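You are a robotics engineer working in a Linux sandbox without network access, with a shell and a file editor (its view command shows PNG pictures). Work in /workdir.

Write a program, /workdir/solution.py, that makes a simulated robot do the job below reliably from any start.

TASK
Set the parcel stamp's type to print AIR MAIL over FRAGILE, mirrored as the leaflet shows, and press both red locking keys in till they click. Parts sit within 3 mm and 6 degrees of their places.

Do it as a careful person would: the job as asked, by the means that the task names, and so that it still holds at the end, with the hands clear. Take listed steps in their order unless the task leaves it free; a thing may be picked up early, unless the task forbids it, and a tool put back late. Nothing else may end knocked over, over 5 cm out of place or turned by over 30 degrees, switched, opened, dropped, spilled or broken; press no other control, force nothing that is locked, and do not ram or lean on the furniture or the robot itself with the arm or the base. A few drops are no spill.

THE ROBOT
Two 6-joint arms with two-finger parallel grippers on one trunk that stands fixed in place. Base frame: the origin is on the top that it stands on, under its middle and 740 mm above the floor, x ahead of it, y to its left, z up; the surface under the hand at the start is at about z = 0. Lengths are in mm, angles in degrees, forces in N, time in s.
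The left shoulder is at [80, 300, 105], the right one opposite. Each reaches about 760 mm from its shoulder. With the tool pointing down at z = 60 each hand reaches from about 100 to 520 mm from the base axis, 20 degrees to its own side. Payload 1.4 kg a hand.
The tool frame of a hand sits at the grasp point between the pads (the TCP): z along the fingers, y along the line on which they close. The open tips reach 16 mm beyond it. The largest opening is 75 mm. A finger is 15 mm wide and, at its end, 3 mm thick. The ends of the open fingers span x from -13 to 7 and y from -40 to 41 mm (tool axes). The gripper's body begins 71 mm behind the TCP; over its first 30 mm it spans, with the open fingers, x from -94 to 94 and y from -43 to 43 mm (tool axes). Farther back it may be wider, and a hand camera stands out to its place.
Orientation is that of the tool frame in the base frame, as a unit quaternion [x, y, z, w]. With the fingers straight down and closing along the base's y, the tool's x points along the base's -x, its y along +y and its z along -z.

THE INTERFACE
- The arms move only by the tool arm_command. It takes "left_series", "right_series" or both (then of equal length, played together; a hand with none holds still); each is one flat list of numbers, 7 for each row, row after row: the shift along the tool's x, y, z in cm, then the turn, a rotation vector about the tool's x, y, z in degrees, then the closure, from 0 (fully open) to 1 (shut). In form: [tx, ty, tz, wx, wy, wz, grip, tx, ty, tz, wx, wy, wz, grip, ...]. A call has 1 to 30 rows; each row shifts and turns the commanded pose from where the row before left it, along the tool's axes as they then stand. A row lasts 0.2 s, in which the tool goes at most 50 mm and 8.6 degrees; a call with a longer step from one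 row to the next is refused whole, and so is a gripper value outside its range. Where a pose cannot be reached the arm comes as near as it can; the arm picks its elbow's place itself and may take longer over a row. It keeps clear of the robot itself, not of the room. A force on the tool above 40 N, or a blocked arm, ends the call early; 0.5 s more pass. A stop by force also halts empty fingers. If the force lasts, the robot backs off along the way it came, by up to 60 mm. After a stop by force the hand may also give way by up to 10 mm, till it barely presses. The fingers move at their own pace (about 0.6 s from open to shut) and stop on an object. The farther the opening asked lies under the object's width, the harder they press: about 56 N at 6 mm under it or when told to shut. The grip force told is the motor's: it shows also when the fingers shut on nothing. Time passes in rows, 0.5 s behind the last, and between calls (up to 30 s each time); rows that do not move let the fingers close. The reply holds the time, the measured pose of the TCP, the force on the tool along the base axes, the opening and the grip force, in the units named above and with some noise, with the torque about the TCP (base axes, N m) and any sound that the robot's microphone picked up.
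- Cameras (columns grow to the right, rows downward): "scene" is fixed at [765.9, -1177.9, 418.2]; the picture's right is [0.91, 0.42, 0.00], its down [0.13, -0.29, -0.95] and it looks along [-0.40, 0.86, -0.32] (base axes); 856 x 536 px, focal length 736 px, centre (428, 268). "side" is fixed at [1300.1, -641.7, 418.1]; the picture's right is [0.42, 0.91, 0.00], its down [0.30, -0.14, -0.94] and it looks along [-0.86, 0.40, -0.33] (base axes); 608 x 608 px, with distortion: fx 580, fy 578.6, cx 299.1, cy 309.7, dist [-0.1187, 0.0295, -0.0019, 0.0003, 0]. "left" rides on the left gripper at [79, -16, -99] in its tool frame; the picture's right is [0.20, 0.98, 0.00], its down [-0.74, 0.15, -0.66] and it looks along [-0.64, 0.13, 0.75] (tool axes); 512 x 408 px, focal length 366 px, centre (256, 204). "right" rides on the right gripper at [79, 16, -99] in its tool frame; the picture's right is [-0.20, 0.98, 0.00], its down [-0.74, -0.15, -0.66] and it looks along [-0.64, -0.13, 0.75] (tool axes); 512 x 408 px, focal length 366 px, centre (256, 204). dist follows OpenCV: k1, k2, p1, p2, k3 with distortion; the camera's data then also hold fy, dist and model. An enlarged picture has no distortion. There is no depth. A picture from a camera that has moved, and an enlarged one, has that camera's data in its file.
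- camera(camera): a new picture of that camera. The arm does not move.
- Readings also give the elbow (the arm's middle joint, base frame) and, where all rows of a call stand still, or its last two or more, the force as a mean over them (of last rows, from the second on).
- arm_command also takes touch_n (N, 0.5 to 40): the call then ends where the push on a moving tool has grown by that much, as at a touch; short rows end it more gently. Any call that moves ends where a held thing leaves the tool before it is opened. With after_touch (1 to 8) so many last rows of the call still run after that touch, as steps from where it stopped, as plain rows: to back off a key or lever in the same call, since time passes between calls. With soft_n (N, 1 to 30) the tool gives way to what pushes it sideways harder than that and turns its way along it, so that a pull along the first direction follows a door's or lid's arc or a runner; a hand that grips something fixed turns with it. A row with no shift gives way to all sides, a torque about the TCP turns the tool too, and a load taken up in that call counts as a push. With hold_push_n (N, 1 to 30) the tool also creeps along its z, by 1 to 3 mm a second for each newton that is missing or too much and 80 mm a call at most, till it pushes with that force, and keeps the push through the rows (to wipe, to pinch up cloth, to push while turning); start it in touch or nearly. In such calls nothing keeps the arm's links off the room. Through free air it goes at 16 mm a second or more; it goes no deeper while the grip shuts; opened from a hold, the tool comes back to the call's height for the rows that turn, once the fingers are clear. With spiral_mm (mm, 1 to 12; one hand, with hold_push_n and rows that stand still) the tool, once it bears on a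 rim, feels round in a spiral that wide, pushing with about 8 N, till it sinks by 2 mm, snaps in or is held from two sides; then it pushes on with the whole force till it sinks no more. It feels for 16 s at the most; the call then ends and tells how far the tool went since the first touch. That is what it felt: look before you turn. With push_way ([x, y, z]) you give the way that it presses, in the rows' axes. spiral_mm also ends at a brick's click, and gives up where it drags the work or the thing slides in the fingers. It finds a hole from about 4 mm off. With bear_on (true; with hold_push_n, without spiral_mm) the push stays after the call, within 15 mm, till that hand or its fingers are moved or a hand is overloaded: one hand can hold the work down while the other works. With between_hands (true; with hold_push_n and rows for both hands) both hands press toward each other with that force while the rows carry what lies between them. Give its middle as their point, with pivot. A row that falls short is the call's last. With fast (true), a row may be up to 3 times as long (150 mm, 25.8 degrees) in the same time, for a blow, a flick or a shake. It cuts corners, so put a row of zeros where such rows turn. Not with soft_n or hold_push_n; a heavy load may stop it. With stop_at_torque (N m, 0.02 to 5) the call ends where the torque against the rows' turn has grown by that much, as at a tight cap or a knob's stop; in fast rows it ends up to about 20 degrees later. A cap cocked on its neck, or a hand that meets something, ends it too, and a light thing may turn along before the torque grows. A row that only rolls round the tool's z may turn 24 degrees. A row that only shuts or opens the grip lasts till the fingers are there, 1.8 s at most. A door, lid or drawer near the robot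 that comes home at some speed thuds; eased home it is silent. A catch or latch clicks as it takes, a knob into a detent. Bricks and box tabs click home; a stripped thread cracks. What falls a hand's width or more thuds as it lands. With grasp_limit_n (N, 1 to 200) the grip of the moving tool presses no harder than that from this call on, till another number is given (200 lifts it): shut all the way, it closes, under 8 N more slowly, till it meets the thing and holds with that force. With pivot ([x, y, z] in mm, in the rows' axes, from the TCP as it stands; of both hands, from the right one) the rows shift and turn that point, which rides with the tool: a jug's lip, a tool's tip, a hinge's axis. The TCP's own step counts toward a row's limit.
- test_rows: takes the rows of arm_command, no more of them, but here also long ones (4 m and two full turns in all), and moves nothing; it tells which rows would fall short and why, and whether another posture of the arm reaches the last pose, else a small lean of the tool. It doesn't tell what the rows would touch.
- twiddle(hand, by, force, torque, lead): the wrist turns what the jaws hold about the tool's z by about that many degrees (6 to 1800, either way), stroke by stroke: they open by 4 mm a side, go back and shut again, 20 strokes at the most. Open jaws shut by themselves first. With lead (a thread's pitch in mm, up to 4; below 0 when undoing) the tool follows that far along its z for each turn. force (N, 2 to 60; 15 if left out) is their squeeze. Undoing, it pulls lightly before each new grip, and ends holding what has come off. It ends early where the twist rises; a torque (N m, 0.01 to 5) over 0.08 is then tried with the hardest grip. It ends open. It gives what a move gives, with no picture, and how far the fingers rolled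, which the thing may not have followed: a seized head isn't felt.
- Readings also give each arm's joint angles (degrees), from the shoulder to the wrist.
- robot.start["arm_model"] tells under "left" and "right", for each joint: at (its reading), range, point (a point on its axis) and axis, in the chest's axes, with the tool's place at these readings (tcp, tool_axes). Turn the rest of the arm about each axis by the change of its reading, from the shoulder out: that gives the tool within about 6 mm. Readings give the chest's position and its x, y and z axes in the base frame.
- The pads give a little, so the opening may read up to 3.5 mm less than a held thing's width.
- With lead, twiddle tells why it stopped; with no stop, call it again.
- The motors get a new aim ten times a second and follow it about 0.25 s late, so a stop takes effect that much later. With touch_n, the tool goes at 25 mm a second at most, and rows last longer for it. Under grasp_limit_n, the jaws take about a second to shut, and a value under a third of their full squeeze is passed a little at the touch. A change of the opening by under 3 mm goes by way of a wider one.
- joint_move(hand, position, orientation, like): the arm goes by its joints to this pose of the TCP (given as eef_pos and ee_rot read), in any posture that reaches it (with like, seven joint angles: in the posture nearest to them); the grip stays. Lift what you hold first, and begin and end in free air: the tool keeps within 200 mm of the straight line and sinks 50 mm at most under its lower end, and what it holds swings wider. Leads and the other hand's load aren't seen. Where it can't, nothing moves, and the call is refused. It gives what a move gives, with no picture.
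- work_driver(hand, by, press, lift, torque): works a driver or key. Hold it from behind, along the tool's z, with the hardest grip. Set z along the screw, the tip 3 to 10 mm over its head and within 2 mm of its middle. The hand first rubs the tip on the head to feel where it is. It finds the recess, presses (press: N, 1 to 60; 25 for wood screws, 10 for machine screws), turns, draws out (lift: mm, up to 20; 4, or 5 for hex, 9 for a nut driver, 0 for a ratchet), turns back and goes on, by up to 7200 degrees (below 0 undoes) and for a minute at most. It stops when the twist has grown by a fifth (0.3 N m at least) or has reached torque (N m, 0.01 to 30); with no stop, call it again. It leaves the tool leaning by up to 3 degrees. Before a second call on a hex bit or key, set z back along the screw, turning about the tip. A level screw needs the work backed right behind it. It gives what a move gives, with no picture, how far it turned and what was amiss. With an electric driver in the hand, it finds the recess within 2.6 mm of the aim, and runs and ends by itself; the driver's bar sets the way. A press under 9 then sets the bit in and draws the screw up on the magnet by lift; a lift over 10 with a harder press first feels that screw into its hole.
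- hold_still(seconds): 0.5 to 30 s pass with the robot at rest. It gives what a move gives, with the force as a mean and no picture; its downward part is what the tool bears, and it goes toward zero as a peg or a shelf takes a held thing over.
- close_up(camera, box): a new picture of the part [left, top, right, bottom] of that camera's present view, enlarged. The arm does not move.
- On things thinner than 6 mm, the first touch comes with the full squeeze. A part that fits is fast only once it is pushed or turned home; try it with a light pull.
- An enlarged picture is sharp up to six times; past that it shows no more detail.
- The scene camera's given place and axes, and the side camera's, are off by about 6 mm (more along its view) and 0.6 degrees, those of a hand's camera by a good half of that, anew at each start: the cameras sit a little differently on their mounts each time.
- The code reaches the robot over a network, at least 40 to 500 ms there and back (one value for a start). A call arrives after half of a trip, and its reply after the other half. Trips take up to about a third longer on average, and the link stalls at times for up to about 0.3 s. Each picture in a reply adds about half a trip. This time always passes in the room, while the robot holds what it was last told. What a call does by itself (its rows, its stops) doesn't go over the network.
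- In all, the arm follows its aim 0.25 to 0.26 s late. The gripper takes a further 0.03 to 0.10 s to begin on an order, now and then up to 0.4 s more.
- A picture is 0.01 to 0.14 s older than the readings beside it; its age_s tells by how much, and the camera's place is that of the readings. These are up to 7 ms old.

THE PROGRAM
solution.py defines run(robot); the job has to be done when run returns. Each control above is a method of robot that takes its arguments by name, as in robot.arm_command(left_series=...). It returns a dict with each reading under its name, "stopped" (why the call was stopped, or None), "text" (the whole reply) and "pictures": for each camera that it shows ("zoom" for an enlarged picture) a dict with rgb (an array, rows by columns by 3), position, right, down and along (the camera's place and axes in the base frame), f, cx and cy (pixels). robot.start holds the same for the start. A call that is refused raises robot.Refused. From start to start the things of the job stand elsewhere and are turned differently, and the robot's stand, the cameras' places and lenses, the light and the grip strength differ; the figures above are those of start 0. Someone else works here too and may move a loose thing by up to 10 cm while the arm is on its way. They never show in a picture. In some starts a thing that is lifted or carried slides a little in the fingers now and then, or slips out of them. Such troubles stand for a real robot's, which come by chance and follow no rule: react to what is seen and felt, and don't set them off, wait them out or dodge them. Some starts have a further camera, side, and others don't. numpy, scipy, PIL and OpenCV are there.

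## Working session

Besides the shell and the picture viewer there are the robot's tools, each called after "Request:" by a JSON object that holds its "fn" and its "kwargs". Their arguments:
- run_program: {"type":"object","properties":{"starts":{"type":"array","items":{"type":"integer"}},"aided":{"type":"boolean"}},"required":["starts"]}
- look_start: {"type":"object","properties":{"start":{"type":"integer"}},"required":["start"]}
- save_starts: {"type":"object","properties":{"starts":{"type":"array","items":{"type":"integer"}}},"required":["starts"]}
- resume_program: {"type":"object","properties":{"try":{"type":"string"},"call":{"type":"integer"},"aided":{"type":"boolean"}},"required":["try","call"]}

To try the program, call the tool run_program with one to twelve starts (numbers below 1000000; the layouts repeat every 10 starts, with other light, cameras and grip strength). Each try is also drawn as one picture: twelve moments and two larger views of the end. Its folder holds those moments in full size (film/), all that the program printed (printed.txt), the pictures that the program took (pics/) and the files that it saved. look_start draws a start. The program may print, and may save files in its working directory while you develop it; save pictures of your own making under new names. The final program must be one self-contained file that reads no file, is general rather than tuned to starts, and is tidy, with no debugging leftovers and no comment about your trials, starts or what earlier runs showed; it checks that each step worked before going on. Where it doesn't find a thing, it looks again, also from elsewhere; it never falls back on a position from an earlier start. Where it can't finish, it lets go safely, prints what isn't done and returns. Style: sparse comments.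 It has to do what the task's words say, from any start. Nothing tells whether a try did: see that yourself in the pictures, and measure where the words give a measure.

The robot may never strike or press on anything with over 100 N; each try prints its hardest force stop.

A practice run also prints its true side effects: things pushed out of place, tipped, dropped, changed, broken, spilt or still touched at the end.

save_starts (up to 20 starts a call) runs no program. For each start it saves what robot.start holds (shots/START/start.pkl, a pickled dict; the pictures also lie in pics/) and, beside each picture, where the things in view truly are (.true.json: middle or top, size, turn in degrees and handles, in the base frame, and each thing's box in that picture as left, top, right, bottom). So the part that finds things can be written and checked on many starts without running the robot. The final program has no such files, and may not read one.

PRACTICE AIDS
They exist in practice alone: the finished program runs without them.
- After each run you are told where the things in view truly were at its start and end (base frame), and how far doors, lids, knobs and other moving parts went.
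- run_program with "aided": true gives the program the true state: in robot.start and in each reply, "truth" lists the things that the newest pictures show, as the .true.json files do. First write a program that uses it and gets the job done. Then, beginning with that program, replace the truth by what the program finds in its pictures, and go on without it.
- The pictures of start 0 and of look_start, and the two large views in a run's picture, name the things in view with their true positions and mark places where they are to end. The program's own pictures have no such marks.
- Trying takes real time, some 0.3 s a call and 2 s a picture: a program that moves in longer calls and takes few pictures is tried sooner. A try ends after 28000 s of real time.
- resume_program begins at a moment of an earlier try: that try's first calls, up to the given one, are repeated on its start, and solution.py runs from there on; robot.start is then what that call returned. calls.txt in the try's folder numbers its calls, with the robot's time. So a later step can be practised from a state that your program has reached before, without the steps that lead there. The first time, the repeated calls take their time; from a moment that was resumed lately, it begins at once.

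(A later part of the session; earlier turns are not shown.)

```bash
cd /workdir/src; cat p1*.py p2*.py p3*.py
```

```text
"""Sets a parcel stamp's type to AIR MAIL over FRAGILE and locks both rows, with the right arm."""
import copy
import itertools
import math

import cv2
import numpy as np
from scipy.optimize import least_squares
from scipy.spatial.transform import Rotation

norm = np.linalg.norm


# ---------------------------------------------------------------- geometry

def rot(vector):
    return cv2.Rodrigues(np.radians(np.asarray(vector, float)))[0]


def rotvec(R):
    return np.degrees(Rotation.from_matrix(R[:3, :3]).as_rotvec())


def rx(a):
    c, s = math.cos(math.radians(a)), math.sin(math.radians(a))
    return np.array([[1, 0, 0], [0, c, -s], [0, s, c]])


def ry(a):
    c, s = math.cos(math.radians(a)), math.sin(math.radians(a))
    return np.array([[c, 0, s], [0, 1, 0], [-s, 0, c]])


def rz(a):
    c, s = math.cos(math.radians(a)), math.sin(math.radians(a))
    return np.array([[c, -s, 0], [s, c, 0], [0, 0, 1]])


def pose(R=np.eye(3), p=(0, 0, 0)):
    T = np.eye(4)
    T[:3, :3], T[:3, 3] = R, p
    return T


def shift(x=0, y=0, z=0):
    return pose(p=(x, y, z))


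def inv(T):
    return pose(T[:3, :3].T, -T[:3, :3].T @ T[:3, 3])


def apply(T, points):
    return np.asarray(points, float) @ T[:3, :3].T + T[:3, 3]


def gap(A, B):
    """Distance and angle between two poses."""
    return norm(A[:3, 3] - B[:3, 3]), norm(rotvec(A[:3, :3].T @ B[:3, :3]))


def heading(v):
    return math.degrees(math.atan2(v[1], v[0]))


def wrap(angle, period=360):
    return (angle + period / 2) % period - period / 2


def corners(lo, hi):
    return np.array(list(itertools.product(*zip(lo, hi))), float)


# ---------------------------------------------------------------- the right arm's build

BASE = np.array([60., -300, 105])
LOW = np.array([-148., -88, 30, -88, 2, -118])  # the elbow is straight at 13.8, and unsteady near that
HIGH = np.array([173., 118, 175, 88, 178, 118])
DOWN = np.diag([-1., 1, -1])
UPPER_ARM, FOREARM, WRIST_DROP = 264, np.array([245., 0, 60]), 74
WRIST_TO_TCP = np.array([44, 0, 166.3])
FULL_OPENING = 75


def chain(q):
    """The tool's pose, and a point on each joint's axis with that axis."""
    yaw = rz(q[0])
    shoulder = BASE + 20 * yaw[:, 0]
    elbow = shoulder + yaw @ ry(q[1])[:, 2] * UPPER_ARM
    knuckle = elbow + yaw @ ry(q[1] + q[2] - 90) @ FOREARM
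    pitch = yaw @ ry(q[1] + q[2] + q[3] - 180)
    wrist = knuckle - WRIST_DROP * pitch[:, 2]
    R = pitch @ rx(90 - q[4]) @ rz(-q[5]) @ DOWN
    points = np.array([BASE, shoulder, elbow, knuckle, wrist, wrist])
    axes = np.array([yaw[:, 2], yaw[:, 1], yaw[:, 1], yaw[:, 1], -pitch[:, 0], R[:, 2]])
    return pose(R, wrist + R @ WRIST_TO_TCP), points, axes


def fk(q):
    return chain(q)[0]


def ik(T):
    """Joint angles for a pose; one out of reach gives angles out of range."""
    wrist = T[:3, 3] - T[:3, :3] @ WRIST_TO_TCP - BASE
    q0 = heading(wrist)
    R = rz(-q0) @ T[:3, :3] @ DOWN
    pitch = math.atan2(R[0, 2], R[2, 2])
    r = math.hypot(*wrist[:2]) - 20 + WRIST_DROP * math.sin(pitch)
    z = wrist[2] + WRIST_DROP * math.cos(pitch)

    def angle(a, b, opposite):
        return math.degrees(math.acos(min(1, max(-1, (a * a + b * b - opposite ** 2) / (2 * a * b)))))

    span, forearm = math.hypot(r, z), math.hypot(*FOREARM)
    q1 = heading((z, r)) - angle(UPPER_ARM, span, forearm)
    q2 = 180 - angle(UPPER_ARM, forearm, span) + heading(FOREARM[::2])
    lean = math.degrees(math.asin(min(1, max(-1, R[1, 2]))))
    return np.array([q0, q1, q2, math.degrees(pitch) + 180 - q1 - q2, 90 + lean, -heading((R[1, 1], R[1, 0]))])


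def polar(azimuth, radius, height, tilt=0, roll=0):
    """A tool pose about the arm's base; a positive tilt points the fingers outward."""
    turn = rz(azimuth)
    return pose(turn @ ry(-tilt) @ DOWN @ rz(roll), turn[:, 0] * radius + (*BASE[:2], height))


def finger_hulls(opening):
    tip = [(7, 0, 16), (7, 3, 16), (-4, 0, 16), (-4, 3, 16), (7, 0, -15), (7, 9, -15), (-33, 0, -15), (-33, 4, -15)]
    root = [(7, 0, -15), (7, 9, -15), (-33, 0, -15), (7, 0, -60), (7, 24, -45), (7, 27, -60),
            (-52, 0, -35), (-52, 12, -35), (-94, 0, -51), (-94, 25, -60)]
    return [(np.array(hull) + (0, opening / 2, 0)) * (1, side, 1) for hull in (tip, root) for side in (-1, 1)]


# ---------------------------------------------------------------- pictures and edge fitting

def camera_pose(picture):
    return pose(np.column_stack([picture[k] for k in ("right", "down", "along")]), picture["position"])


def sample(image, uv):
    flat = uv.reshape(-1, 2).astype(np.float32)
    grid = np.vstack([flat, np.zeros((-len(flat) % 1024, 2), np.float32)]).reshape(-1, 1024, 2)
    values = cv2.remap(image, grid, None, cv2.INTER_LINEAR).reshape(-1, *image.shape[2:])
    return values[:len(flat)].reshape(uv.shape[:-1] + image.shape[2:])


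class View:
    """A picture of the hand's camera; T is the camera's pose and `free` marks what nothing known hides."""

    def __init__(self, picture, opening):
        self.f, self.c = picture["f"], np.array([picture["cx"], picture["cy"]]) - .5
        self.told = self.T = camera_pose(picture)
        self.opening = opening
        self.log = np.log(cv2.GaussianBlur(picture["rgb"].astype(np.float32), (0, 0), .8) + 10)
        self.free = np.ones(self.log.shape[:2], np.uint8)

    @property
    def eye(self):
        return self.T[:3, 3]

    def project(self, points):
        d = (points - self.eye) @ self.T[:3, :3]
        return self.c + self.f * d[..., :2] / np.maximum(d[..., 2:], 1)

    def on_level(self, uv, z):
        uv = (np.asarray(uv, float) - self.c) / self.f
        ray = np.concatenate([uv, np.ones_like(uv[..., :1])], -1) @ self.T[:3, :3].T
        return self.eye + ray * (z - self.eye[2]) / np.minimum(ray[..., 2:], -1e-3)

    def scale(self, point):
        """Pixels per mm at a point."""
        return self.f / max(1, (point - self.eye) @ self.T[:3, 2])

    def outline(self, points, grow=0):
        """The mask of the convex hull of some points, grown by so many pixels."""
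        mask = np.zeros_like(self.free)
        depth = (points - self.eye) @ self.T[:3, 2] - 10
        ahead, behind = points[depth > 0], points[depth <= 0]
        if len(ahead):
            share = (depth[depth > 0, None] / (depth[depth > 0, None] - depth[depth <= 0]))[..., None]
            cut = (ahead[:, None] + share * (behind - ahead[:, None])).reshape(-1, 3)
            hull = cv2.convexHull(self.project(np.vstack([ahead, cut])).round().astype(np.int32))
            cv2.fillPoly(mask, [hull], 1)
            if grow >= 1:
                cv2.polylines(mask, [hull], True, 1, int(2 * grow))
        return mask

    def hide(self, points, grow=0):
        self.free = self.free & (1 - self.outline(points, grow))

    def sees(self, points):
        return sample(self.free.astype(np.float32), self.project(points)) > .99

    def tint(self, white):
        """Redness, yellowness and brightness of each pixel, against the table's."""
        r, g, b = np.moveaxis(self.log - white, -1, 0)
        return r - g, g - b, g


def dots(edges, step):
    """Points along edges (start, end, way to the darker side if known), with their directions and dark sides."""
    span = edges[:, 1] - edges[:, 0]
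    counts = np.maximum(1, np.round(norm(span, axis=1) / step)).astype(int)
    index = np.repeat(np.arange(len(edges)), counts)
    share = np.concatenate([(np.arange(n) + .5) / n for n in counts])
    along = span / norm(span, axis=1, keepdims=True)
    return edges[index, 0] + share[:, None] * span[index], along[index], edges[index, 2]


def edge_normals(view, points, along, dark):
    uv = view.project(points)
    tangent = view.project(points + along) - uv
    normal = tangent[..., ::-1] * (1, -1) / (norm(tangent, axis=-1, keepdims=True) + 1e-9)
    return uv, normal, np.sign(((view.project(points + dark) - uv) * normal).sum(-1))


class EdgeMap:
    """How well a picture supports edges of given directions, within `slack` pixels."""

    def __init__(self, view, channel, slack, faint=.025):
        self.view = view
        gx, gy = (cv2.GaussianBlur(cv2.Sobel(channel, cv2.CV_32F, i, 1 - i) / 8, (0, 0), .7) for i in (1, 0))
        size = np.sqrt(gx ** 2 + gy ** 2 + faint ** 2)
        gx, gy = gx / size * view.free, gy / size * view.free
        kernel = np.ones((int(slack) | 1,) * 2, np.uint8)
        maps = [np.maximum(math.cos(a) * gx + math.sin(a) * gy, 0) ** 8 for a in np.arange(24) * math.pi / 12]
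        self.maps = np.array([cv2.GaussianBlur(cv2.dilate(m, kernel), (0, 0), slack / 2) for m in maps])

    def support(self, points, along, dark):
        uv, normal, sign = edge_normals(self.view, points, along, dark)
        way = np.round(np.arctan2(normal[..., 1], normal[..., 0]) * 12 / math.pi).astype(int) % 24
        last = np.array(self.view.free.shape[::-1]) - 1
        x, y = np.moveaxis(np.clip(uv.round(), 0, last).astype(int), -1, 0)
        seen = (self.view.free[y, x] > 0) & (x > 0) & (y > 0) & (x < last[0]) & (y < last[1])
        strength = np.maximum(self.maps[way, y, x] * (sign <= 0), self.maps[(way + 12) % 24, y, x] * (sign >= 0))
        return strength * seen, seen


def find_edges(view, points, along, dark, reach, colour=None):
    """For each model point: the nearest good edge across it, its normal, its weight, and whether it is in sight.

    With a colour map, an edge that has a dark side is one where that colour ends, whatever the brightness does."""
    uv, normal, sign = edge_normals(view, points, along, dark)
    steps = np.arange(-math.ceil(reach) - 1, math.ceil(reach) + 1.1, .5)
    tangent = normal[:, ::-1] * (-1, 1)
    strip = (uv[:, None, None] + steps[:, None, None] * normal[:, None, None]
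             + np.linspace(-3, 3, 5)[:, None] * tangent[:, None, None])
    profile = sample(view.log, strip).mean(2)
    seen = sample(view.free.astype(np.float32), strip).min(2) > .99
    change = profile[:, 2:] - profile[:, :-2]
    rise = change.sum(2)
    if colour is not None:
        rise = np.gradient(sample(colour, strip).mean(2), axis=1)[:, 1:-1] + .01 * sign[:, None]
        change[sign != 0] = 2.5 * (change - change.mean(2, keepdims=True))[sign != 0]
    size = norm(change, axis=2) * (seen[:, 2:] & seen[:, :-2])
    left, mid, right, steps = size[:, :-2], size[:, 1:-1], size[:, 2:], steps[2:-2]
    peak = (mid >= left) & (mid > right) & (left * right > 0) & (rise[:, 1:-1] * sign[:, None] <= 0)
    best = (peak * mid / (mid + .1) * np.exp(-(steps / reach) ** 2)).argmax(1)
    left, mid, right, peak = (a[np.arange(len(best)), best] for a in (left, mid, right, peak))
    offset = steps[best] + peak * .25 * (right - left) / np.maximum(2 * mid - left - right, 1e-6)
    seen = seen[:, seen.shape[1] // 2]
    return uv + offset[:, None] * normal, normal, seen * peak * mid ** 2 / (mid ** 2 + .035 ** 2), seen


class Fit:
    """Moves a model's pose T until its edges lie on a picture's. `doubt` is how far T may be off (mm, degrees)."""

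    def __init__(self, view, T, model, reaches, step, doubt, axes=np.eye(3), near=1., colour=None):
        self.view, prior = view, T
        frame = np.kron(np.eye(2), axes)
        stiffness = frame @ np.diag(1 / np.square(doubt)) @ frame.T
        for reach in reaches:
            local, along, dark = dots(model(apply(inv(T), view.eye)), step)
            found, normal, weight, seen = find_edges(
                view, apply(T, local), along @ T[:3, :3].T, dark @ T[:3, :3].T, reach, colour)
            for _ in range(3):
                points = apply(T, local)
                uv = view.project(points)
                miss = ((found - uv) * normal).sum(1)
                slope = np.stack([((view.project(points + e) - uv) * normal).sum(1) for e in np.eye(3) / 100], 1) * 100
                J = np.hstack([slope, np.radians(np.cross(points - T[:3, 3], slope))])
                trust = weight / (near ** 2 * (1 + (miss / (.3 * reach + .2)) ** 2) ** 2)
                self.information = J.T @ (J * trust[:, None])
                move = np.linalg.solve(self.information + stiffness, J.T @ (trust * miss) + stiffness @ twist(T, prior))
                T = pose(rot(move[3:]) @ T[:3, :3], T[:3, 3] + move[:3])
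        self.T, self.along, self.seen = T, along, seen
        self.hits = weight * (abs(miss) < near)

    def quality(self, which=True):
        return (self.hits * which).sum() / max(1, (self.seen & which).sum())


def twist(A, B):
    return np.r_[B[:3, 3] - A[:3, 3], rotvec(B[:3, :3] @ A[:3, :3].T)]


def table_colour(views):
    """The commonest colour that is not wood."""
    pixels = np.vstack([view.log[view.free > 0][::23] for view in views])
    redness = pixels[:, 0] - pixels[:, 2]
    return np.median(pixels[redness < np.percentile(redness, 20) + .25], 0)
```

```bash
cd /workdir/src; cat p4*.py p5*.py
```

```text
# ---------------------------------------------------------------- the stamp and the leaflet

# The stamp's frame lies in the middle of its top: x along the rows, y toward the long row.
STAMP_TOP, STAMP_HALF = 76, (85.3, 40)
CHANNEL_DEPTH, CHANNEL_WIDTH = 8, 20.8
CHAMFERS = (2, 1.2)  # of the middle rail and the outer ones
CHANNELS = ((20, 72.6), (-20, 64.4))  # middle line, half length
STAMP_BOXES = (((-85.5, -40, -20), (85.5, 40, 0)), ((-99, -53, -STAMP_TOP), (99, 53, -10)))
LEAFLET_HALF, LEAFLET_HEIGHT, LEAFLET_LEAN = 210, 300, 60
UNKNOWN = (0, 0, 0)


def stamp_edges(eye):
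    (length, width), edges = STAMP_HALF, []
    for s in (-1, 1):
        edges += [((-length, s * width, 0), (length, s * width, 0), UNKNOWN),
                  ((s * length, -width, 0), (s * length, width, 0), UNKNOWN)]
        for middle, half in CHANNELS:
            y = middle + s * CHANNEL_WIDTH / 2
            for a, b, inward in np.array([((-half, y, 0), (half, y, 0), (0, -s, 0)),
                                          ((s * half, middle - 9, 0), (s * half, middle + 9, 0), (-s, 0, 0))]):
                edges.append((a, b, inward))
                if (eye - a) @ inward > .25 * eye[2]:
                    trim, floor = 3 * (b - a) / norm(b - a), (0, 0, -CHANNEL_DEPTH)
                    edges.append((a + trim + floor, b - trim + floor, -inward))
    return np.array(edges, float)


def rail_edges(eye):
    """The stamp as it shows from close by, where the chamfers of its rails stand out."""
    (length, width), edges = STAMP_HALF, []
    walls = [(middle + s * CHANNEL_WIDTH / 2, -s, half) for middle, half in CHANNELS for s in (-1, 1)]
    for y, way, half in walls + [(s * width, s, length) for s in (-1, 1)]:
        chamfer = CHAMFERS[abs(y) > 20]
        lines = [(y - way * chamfer, 0, way)]
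        if (eye[1] - y) * way > -.6 * eye[2]:
            lines.append((y, -chamfer, way * ((eye[1] - y) * way > 0 and half < length)))
        edges += [((-half, y, z), (half, y, z), (0, dark, 0)) for y, z, dark in lines]
    ends = stamp_edges(eye)
    return np.vstack([edges, ends[ends[:, 0, 0] == ends[:, 1, 0]]])


def fit_rails(view, T):
    """The best close fit of the stamp near a pose."""
    px = view.scale(view.on_level(np.array(view.free.shape[::-1]) / 2, STAMP_TOP))
    fits = [Fit(view, T @ shift(0, y, z), rail_edges, [max(2, px * mm) for mm in (1.5, 1, .7, .5)], 2.5,
                (2, 2, 1.5, .2, .2, .6), T[:3, :3], max(1, .25 * px))
            for y, z in itertools.product((0, -1.6, 1.6, -3.2, 3.2), (0, -3, 3))]
    return max(fits, key=lambda fit: fit.hits.sum())


def stamp_merit(fit):
    across = abs(fit.along[:, 1]) > .5
    return ((fit.hits - .4 * fit.seen) * (1 + 2 * across)).sum()


def fully_seen(fit):
    across = abs(fit.along[:, 1]) > .5
    return fit.quality() > .65 and fit.quality(across) > .7 and fit.seen.mean() > .6 and fit.seen[across].mean() > .5


def wood_patch(view, white):
    """Pixels of the largest dark brown patch."""
    red, yellow, _ = view.tint(white)
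    wood = ((red > .2) & (red < .9) & (yellow > 0) & (yellow < red)).astype(np.uint8) & view.free
    count, labels, stats, _ = cv2.connectedComponentsWithStats(cv2.morphologyEx(wood, cv2.MORPH_OPEN, np.ones((5, 5))))
    if count < 2:
        return np.zeros((0, 2), int)
    return np.argwhere(labels == 1 + stats[1:, cv2.CC_STAT_AREA].argmax())[:, ::-1]


def grain_heading(view, patch):
    """The heading of the edges in a patch on the stamp's top, modulo 90 degrees."""
    gx, gy = (cv2.Sobel(view.log[..., 1], cv2.CV_32F, i, 1 - i)[patch[:, 1], patch[:, 0]] for i in (1, 0))
    size = np.hypot(gx, gy) + 1e-6
    way = view.on_level(patch + np.c_[-gy, gx] / size[:, None], STAMP_TOP) - view.on_level(patch, STAMP_TOP)
    return np.degrees(np.angle(np.minimum(size, .5) ** 2 @ np.exp(4j * np.arctan2(way[:, 1], way[:, 0])))) / 4


def search_stamp(view, guesses, span):
    """The best fit of the empty stamp within `span` mm of some guessed poses."""
    support, tries = EdgeMap(view, view.log.sum(2) * .6, 5).support, []
    grid = np.array(list(itertools.product(np.arange(-span, span + 1, 3.5), np.arange(-span, span + 1, 3.), [0])))
    for T in guesses:
        points, along, dark = (a @ T[:3, :3].T for a in dots(stamp_edges(apply(inv(T), view.eye)), 14))
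        for farther in (.93, .965, 1, 1.035, 1.07):
            places = view.eye + (apply(T, grid) - view.eye) * farther
            strength, seen = support(places[:, None] + points, along, dark)
            score = (strength - .3 * seen).sum(1)
            tries.append((score.max(), pose(T[:3, :3], places[score.argmax()])))
    tries.sort(key=lambda t: -t[0])
    fits = [Fit(view, T, stamp_edges, (8, 6, 4, 3, 2, 2), 4, [30] * 3 + [10] * 3) for _, T in tries[:2 + len(guesses)]]
    return max(fits, key=stamp_merit)


def leaflet_corners():
    """In the frame at the middle of its lower edge, x along that edge and y away from the reader."""
    up = rx(LEAFLET_LEAN)[:, 1] * LEAFLET_HEIGHT
    return np.array([(s * LEAFLET_HALF, 0, 2) + h * up for s, h in ((-1, 0), (1, 0), (1, 1), (-1, 1))])


def search_leaflet(views, stamp):
    """The leaflet's pose and the share of its outline that the pictures confirm."""
    a, b, c, d = leaflet_corners()
    outline = np.array([(a, b, (0, -1, 0)), (b, c, (1, 0, 0)), (c, d, UNKNOWN), (d, a, (-1, 0, 0))], float)
    maps = [EdgeMap(view, view.log[..., 0], 5, .02) for view in views]

    def rate(poses, edges):
        poses = np.array(poses)
        turned = [np.einsum("hij,nj->hni", poses[:, :3, :3], part) for part in dots(edges, 20)]
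        turned[0] += poses[:, None, :3, 3]
        strength, seen = np.sum([m.support(*turned) for m in maps], 0).sum(2)
        return strength - .25 * seen, strength / np.maximum(seen, 30)

    ground = stamp @ shift(z=-STAMP_TOP)
    lines = [ground @ pose(rz(turn)) @ shift(y=depth) for turn in np.arange(-36, 37, 1.5) for depth in range(80, 420, 4)]
    score, _ = rate(lines, outline[:1])
    poses = [lines[i] @ shift(x) for i in np.argsort(-score)[:25] for x in range(-320, 321, 4)]
    score, _ = rate(poses, outline)
    poses = [poses[score.argmax()] @ pose(rz(turn), (x, y, 0))
             for turn in (-1, -.5, 0, .5, 1) for x in range(-6, 7, 2) for y in range(-4, 5, 2)]
    score, share = rate(poses, outline)
    return poses[score.argmax()], share[score.argmax()]


# ---------------------------------------------------------------- from the arm's readings to its true pose

def finger_tips(views):
    """Pixels of the two fingertips, from many pictures in which only the fingers stay dark; None if unclear."""
    lightest = np.exp(np.percentile([view.log[..., 0] for view in views], 85, axis=0))
    dark = lightest < .6 * np.median(lightest[300:340, 100:150]) + .4 * np.median(lightest[:90])
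    labels = cv2.connectedComponents(dark.astype(np.uint8))[1]
    tips = []
    for (left, right), root in (((110, 210), (320, 130)), ((320, 410), (300, 450))):
        rows, columns = np.nonzero(labels[:, left:right] == labels[root])
        if not dark[root] or not 100 < rows.min() < 210:
            return None
        top = rows <= rows.min() + 4
        tips.append((left + columns[top].mean(), rows[top].mean()))
    return np.array(tips)


class Calibration:
    """The joints' offsets, the camera's seat on the hand, and the stamp's place."""

    SPREAD = np.array([3] * 5 + [.35] * 3 + [2.5] * 3)

    def __init__(self, told_mount):
        self.told_mount = told_mount
        self.adopt(np.zeros(len(self.SPREAD)))

    def adopt(self, x):
        self.x, self.offsets = x, np.r_[0, x[:5]]
        self.mount = self.told_mount @ pose(rot(x[5:8]), x[8:11])

    def true(self, told):
        return fk(ik(told) + self.offsets)

    def camera(self, view):
        return self.true(view.told @ inv(self.told_mount)) @ self.mount

    def solve(self, fits, tips=None):
        """Adjusts itself to fits of the stamp from many postures; gives the stamp's pose and each fit's misfit."""
        floor = np.diag(np.square([.5] * 3 + [.15] * 3))
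        weights = [np.linalg.inv(np.linalg.cholesky(np.linalg.inv(fit.information) / 4 + floor)) for fit in fits]
        angles = [ik(fit.view.told @ inv(self.told_mount)) for fit in fits]
        view = fits[0].view

        def stamp_of(x):
            return pose(rz(x[-1]), (x[-3], x[-2], STAMP_TOP))

        def misfits(x):
            self.adopt(x[:-3])
            misses = [weight @ twist(fit.T, fit.view.T @ inv(fk(q + self.offsets) @ self.mount) @ stamp_of(x))
                      for fit, weight, q in zip(fits, weights, angles)]
            if tips is not None:
                points = [(5.2, side * (view.opening / 2 + 2), 15.3) for side in (-1, 1)]
                misses.append((view.project(apply(view.T @ inv(self.mount), points)) - tips).ravel() / .7)
            return np.concatenate(misses + [x[:-3] / self.SPREAD])

        first = self.camera(view) @ inv(view.T) @ fits[0].T
        start = np.r_[self.x, first[:2, 3], heading(first[:, 0])]
        x = least_squares(misfits, start, loss="soft_l1", f_scale=2, max_nfev=30, ftol=1e-4).x
        return stamp_of(x), norm(misfits(x)[:6 * len(fits)].reshape(-1, 6), axis=1)


# ---------------------------------------------------------------- type blocks and keys

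# A part's frame lies in the middle of its body: x along the row, y toward its letter's head, z out of its face.
KEY, BLANK = "key", "blank"
TYPE_SIZE, KEY_SIZE, LETTER_RISE = np.array([16., 20, 21]), np.array([14., 20, 20]), 2
HALO = .1  # a part's colour seems to reach this far beyond it
BEVEL, FOOT, PLATE = [(-.3, 0), (0, -.3)], [(-1.3, 0), (0, -1.3)], [(0, -.3), (-.35, .35)]  # profiles of edges
SPINE, BOWL = [(1, -1), (1, 1)], [(1, 1), (-.2, 1), (-.8, .78), (-1, .45), (-.8, .13), (-.2, -.05), (1, -.05)]
STROKES = {  # mirrored, as on the type; T, Y and P are spares
    "A": [[(-1.04, -1), (0, 1), (1.04, -1)], [(-.7, -.38), (.7, -.38)]],
    "E": [[(-1, 1), (1, 1), (1, -1), (-1, -1)], [(1, 0), (-.55, 0)]],
    "F": [SPINE + [(-1, 1)], [(1, 0), (-.55, 0)]],
    "G": [[(-.9, .52), (-.55, .87), (0, 1), (.55, .87), (.93, .45), (1.04, 0), (.93, -.45), (.55, -.87), (0, -1),
           (-.55, -.87), (-.95, -.5), (-.95, -.12), (-.1, -.12)]],
    "I": [[(0, -1), (0, 1)]],
    "L": [[(-1, -1)] + SPINE],
    "M": [SPINE + [(0, -.2), (-1, 1), (-1, -1)]],
    "P": [SPINE, BOWL],
    "R": [SPINE, BOWL, [(0, -.05), (-1, -1)]],
    "T": [[(0, -1), (0, 1)], [(-1, 1), (1, 1)]],
    "Y": [[(0, -1), (0, 0)], [(-1, 1), (0, 0), (1, 1)]]}
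LETTER_HALF, STROKE_WIDTH = np.array([4.5, 6.75]), 2.2


def size_of(kind):
    return KEY_SIZE if kind == KEY else TYPE_SIZE


def face_corners(size, axis, side):
    return np.roll([(side, -1, -1), (side, 1, -1), (side, 1, 1), (side, -1, 1)], axis, 1) * size / 2


def facing_sides(size, eye, least=0.):
    return [(axis, side) for axis in range(3) for side in (-1, 1) if side * eye[axis] - size[axis] / 2 > least * norm(eye)]


def cuboid_edges(size, lettered):
    def edges(eye):
        wide, found = facing_sides(size, eye), []
        for first, second in itertools.combinations(itertools.product(range(3), (-1, 1)), 2):
            (a, s), (b, t), shown = first, second, [first in wide, second in wide]
            if a == b or not any(shown):
                continue
            across = np.eye(3)[[a, b]] * [[s], [t]]
            corner = across.sum(0) * (size / 2 + HALO)
            sight = across @ (eye - corner) / norm(across @ (eye - corner))
            profile = np.array({(2, -1): FOOT, (2, 1): PLATE}.get(second, BEVEL) if lettered else BEVEL)
            offset, bare = profile[(profile @ abs(sight[::-1])).argmax()], across[1 - shown.index(True)]
            if lettered and second == (2, 1) and shown[1]:
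                if sight[0] < -.55:
                    continue  # the letter stands out over this edge
                offset, bare = ((-.3, 0), across[1]) if sight[0] > .15 else (offset, UNKNOWN)
            elif all(shown):
                if abs(sight).min() < .2:
                    continue
                offset, bare = profile.mean(0), UNKNOWN
            along = np.eye(3)[3 - a - b] * (size / 2 - 1.5)
            found.append((corner + offset @ across - along, corner + offset @ across + along, bare))
        return np.array(found, float)
    return edges


def part_colours(view, white):
    """How much each pixel looks like a block's bare side, and like a key."""
    red, yellow, _ = view.tint(white)
    tan = np.clip((yellow - .07) / .08, 0, 1) * np.clip((.6 * yellow + .08 - red) / .06, 0, 1)
    return tan, np.clip((red - abs(yellow) - .3) / .15, 0, 1)


class Part:
    """A block or key. `kind` is None for a block that has shown no letter; `bare` holds the faces seen without one."""

    def __init__(self, kind, T):
        self.kind, self.T, self.bare = kind, T, set()
        self.setbacks = 0

    @property
    def size(self):
        return size_of(self.kind)

    @property
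    def place(self):
        return self.T[:3, 3]

    @property
    def bottom(self):
        return self.place[2] - abs(self.T[2, :3]) @ self.size / 2

    def at(self, T):
        return Part(self.kind, T)

    def box(self):
        return self.T, -self.size / 2, self.size / 2 + (0, 0, 0 if self.kind in (KEY, BLANK) else LETTER_RISE)

    def corners(self):
        return apply(self.T, corners(*self.box()[1:]))

    def frames(self):
        """The poses in which the part is just the same."""
        rolls = {KEY: (0, 90, 180, 270), BLANK: (0, 180)}.get(self.kind, (0,))
        turns = (0, 180) if self.kind in (KEY, BLANK, "I") else (0,)
        return [self.T @ pose(rx(roll) @ rz(turn)) for roll in rolls for turn in turns]

    def unseen_faces(self):
        return [face for face in itertools.product((1, 2), (-1, 1)) if face not in self.bare]

    def adopt(self, reading):
        """Takes over a new reading, and keeps what is known of hidden faces if it lies as before."""
        turn = (reading.T[:3, :3].T @ self.T[:3, :3]).round()
        same = abs(turn[0, 0]) == 1 and norm(turn @ turn.T - np.eye(3)) < .1
        shown = {(int(abs(turn[axis]).argmax()), int(side * turn[axis].sum())) for axis, side in reading.bare}
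        if reading.kind is None and same and (self.kind in (None, BLANK) or (2, 1) not in shown):
            self.T, self.bare = reading.T @ pose(turn), self.bare | shown
        else:
            self.kind, self.T, self.bare = reading.kind, reading.T, reading.bare


def paint(canvas, uv, value):
    cv2.fillConvexPoly(canvas, (uv * 16).round().astype(np.int32), value, shift=4)


def colour_pattern(uv_of, shape, size, eye, lettered):
    """Weights that reward a part's colour on its bare faces and count it against the letter's face and the rim."""
    pattern = np.zeros(shape, np.float32)
    paint(pattern, cv2.convexHull(uv_of(corners(-size / 2 - 1.5, size / 2 + 1.5)).astype(np.float32))[:, 0], -.5)
    for face in facing_sides(size, eye):
        paint(pattern, uv_of(face_corners(size, *face)), -1 if lettered and face == (2, 1) else 2)
    return pattern


def rough_poses(view, colour, seed, level, is_key, reach):
    """Poses (with whether a letter shows) of a part resting at some level near a point, by its colour alone."""
    size, fine, half = size_of(KEY if is_key else None), 1.7, 36
    middle = view.project(seed)
    seed = view.on_level(middle, level + 10)
    ratio, span = view.scale(seed) / fine, half + int(reach * fine)
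    grid = middle + np.moveaxis(np.mgrid[-span:span + 1, -span:span + 1][::-1], 0, -1) * ratio
    patch = .5 + sample(cv2.GaussianBlur((colour - .5) * view.free, (0, 0), ratio / 2), grid)
    rests = [(np.eye(3), False, 180), (ry(90), False, 90 if is_key else 180)]
    if not is_key:
        rests += [(rx(90), False, 180), (np.eye(3), True, 180), (ry(90), True, 360), (rx(90), True, 360)]
    found = []
    for rest, lettered, period in rests:
        tries = []
        for turn in np.arange(0, period, 7.5):
            T = pose(rz(turn) @ rest, seed)
            eye = apply(inv(T), view.eye)
            if lettered and (2, 1) not in facing_sides(size, eye):
                continue
            pattern = colour_pattern(lambda points: half + (view.project(apply(T, points)) - middle) / ratio,
                                     (2 * half + 1,) * 2, size, eye, lettered)
            _, score, _, at = cv2.minMaxLoc(cv2.matchTemplate(patch, pattern, cv2.TM_CCORR) - float((pattern == 2).sum()))
            T[:3, 3] = view.on_level(middle + (np.array(at) + half - span) * ratio, level + abs(rest[2]) @ size / 2)
            tries.append((score, turn, T))
        tries.sort(key=lambda t: -t[0])
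        others = [t for t in tries if abs(wrap(t[1] - tries[0][1], period)) > 25]
        found += [(score, T, lettered) for score, _, T in tries[:1] + others[:1]]
    best = max(score for score, _, _ in found)
    return [(T, lettered) for score, T, lettered in found if score > max(0, .7 * best - 30)]


def colour_match(view, colour, T, size, lettered):
    pattern = colour_pattern(lambda points: view.project(apply(T, points)), colour.shape, size,
                             apply(inv(T), view.eye), lettered) * view.free
    bare = (pattern == 2).sum()
    return ((pattern * colour).sum() - bare) / (bare + 15 * view.scale(T[:3, 3]) ** 2)


def face_picture(view, T):
    """The brightness of a block's face at the letter's height, four pixels to the mm, x to the right and y up."""
    y, x = np.mgrid[9.5:-9.6:-.25, -7.5:7.6:.25]
    return sample(view.log[..., 1], view.project(apply(T, np.dstack([x, y, 0 * x + TYPE_SIZE[2] / 2 + LETTER_RISE / 2]))))


def fit_cuboid(view, colour, T, size, lettered, doubt=(8, 8, 5, .6, .6, 8), axes=np.eye(3)):
    px = view.scale(T[:3, 3])
    return Fit(view, T, cuboid_edges(size, lettered), [max(2.5, px * mm) for mm in (2.5, 1.6, 1.1, .8, .7)], 1.2,
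               doubt, axes, max(1, .3 * px), cv2.GaussianBlur(colour, (0, 0), 1.5))


def read_letter(view, T):
    """The letter on a block's face and the block's pose with y toward the letter's head; None if unclear."""
    face = np.exp(face_picture(view, T))
    eye = apply(inv(T), view.eye) - (0, 0, TYPE_SIZE[2] / 2)
    sweep = np.clip(eye[:2] / max(eye[2], 1), -3, 3) * LETTER_RISE / 2
    readings = []
    for letter, strokes in STROKES.items():
        for way in (1,) if letter == "I" else (1, -1):
            drawn = np.ones((71, 55), np.float32)
            for stroke, along in itertools.product(strokes, np.linspace(-1, 1, 5)):
                uv = (way * np.array(stroke) * LETTER_HALF + along * sweep) * (4, -4) + (27, 35)
                cv2.polylines(drawn, [(uv * 16).round().astype(np.int32)], False, 0, int(4 * STROKE_WIDTH), shift=4)
            match = cv2.matchTemplate(face, cv2.GaussianBlur(drawn, (0, 0), 1.2), cv2.TM_CCOEFF_NORMED).max()
            readings.append((match, letter, way))
    (best, letter, way), (second, _, _) = sorted(readings)[:-3:-1]
    ink, ground = np.percentile(face[8:-8, 8:-8], (8, 92))
    in_sight = view.sees(apply(T, face_corners(TYPE_SIZE * (.7, .8, 1), 2, 1))).all() and eye[2] > .35 * norm(eye)
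    if in_sight and best > .78 and best - second > .05 and ink < .6 * ground:
        return letter, T @ pose(rz(90 - 90 * way))
    return None


def read_part(view, white, seed, level, is_key, reach=12):
    """The part that best explains a close-up near a point, or None."""
    colour, size = part_colours(view, white)[is_key], size_of(KEY if is_key else None)
    best, found = 1.15, None
    for T, lettered in rough_poses(view, colour, seed, level, is_key, reach):
        fit = fit_cuboid(view, colour, T, size, lettered)
        letter = read_letter(view, fit.T) if lettered else None
        score = fit.quality() + colour_match(view, colour, fit.T, size, lettered) + (.25 if letter else -.1 * lettered)
        if score > best and fit.seen.mean() > .6:
            best, found = score, Part(*letter or (KEY if is_key else None, fit.T))
            for face in facing_sides(size, apply(inv(found.T), view.eye), .25):
                points = apply(found.T, face_corners(size - 4 * (1 - np.eye(3)[face[0]]), *face))
                points = np.vstack([points, (points + points.mean(0)) / 2, points.mean(0)])
                if (sample(colour * view.free, view.project(points)) > .5).mean() > .8:
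                    found.bare.add(face)
            found.score = score
    return found


def fit_held(view, white, part):
    """The pose of a part between the fingers, in the tool's frame, and how well that explains the picture."""
    colour, lettered, best = part_colours(view, white)[part.kind == KEY], part.kind in STROKES, (0, part.T)
    sight = ry(heading((apply(inv(view.hand), view.eye) - part.place)[::-2]))
    for slide, pitch in sorted(itertools.product((0, -4, 4, -8, 8), (0, -16, 16)), key=np.count_nonzero):
        T = view.hand @ pose(ry(pitch) @ part.T[:3, :3], part.place + (0, 0, slide))
        fit = fit_cuboid(view, colour, T, part.size, lettered, (4, .7, 1, .4, 2, .4), view.hand[:3, :3] @ sight)
        score = fit.quality() + colour_match(view, colour, fit.T, part.size, lettered)
        if score > best[0] + .04:
            best = score, inv(view.hand) @ fit.T
        if score > 1.6:
            break
    return best[::-1]
```

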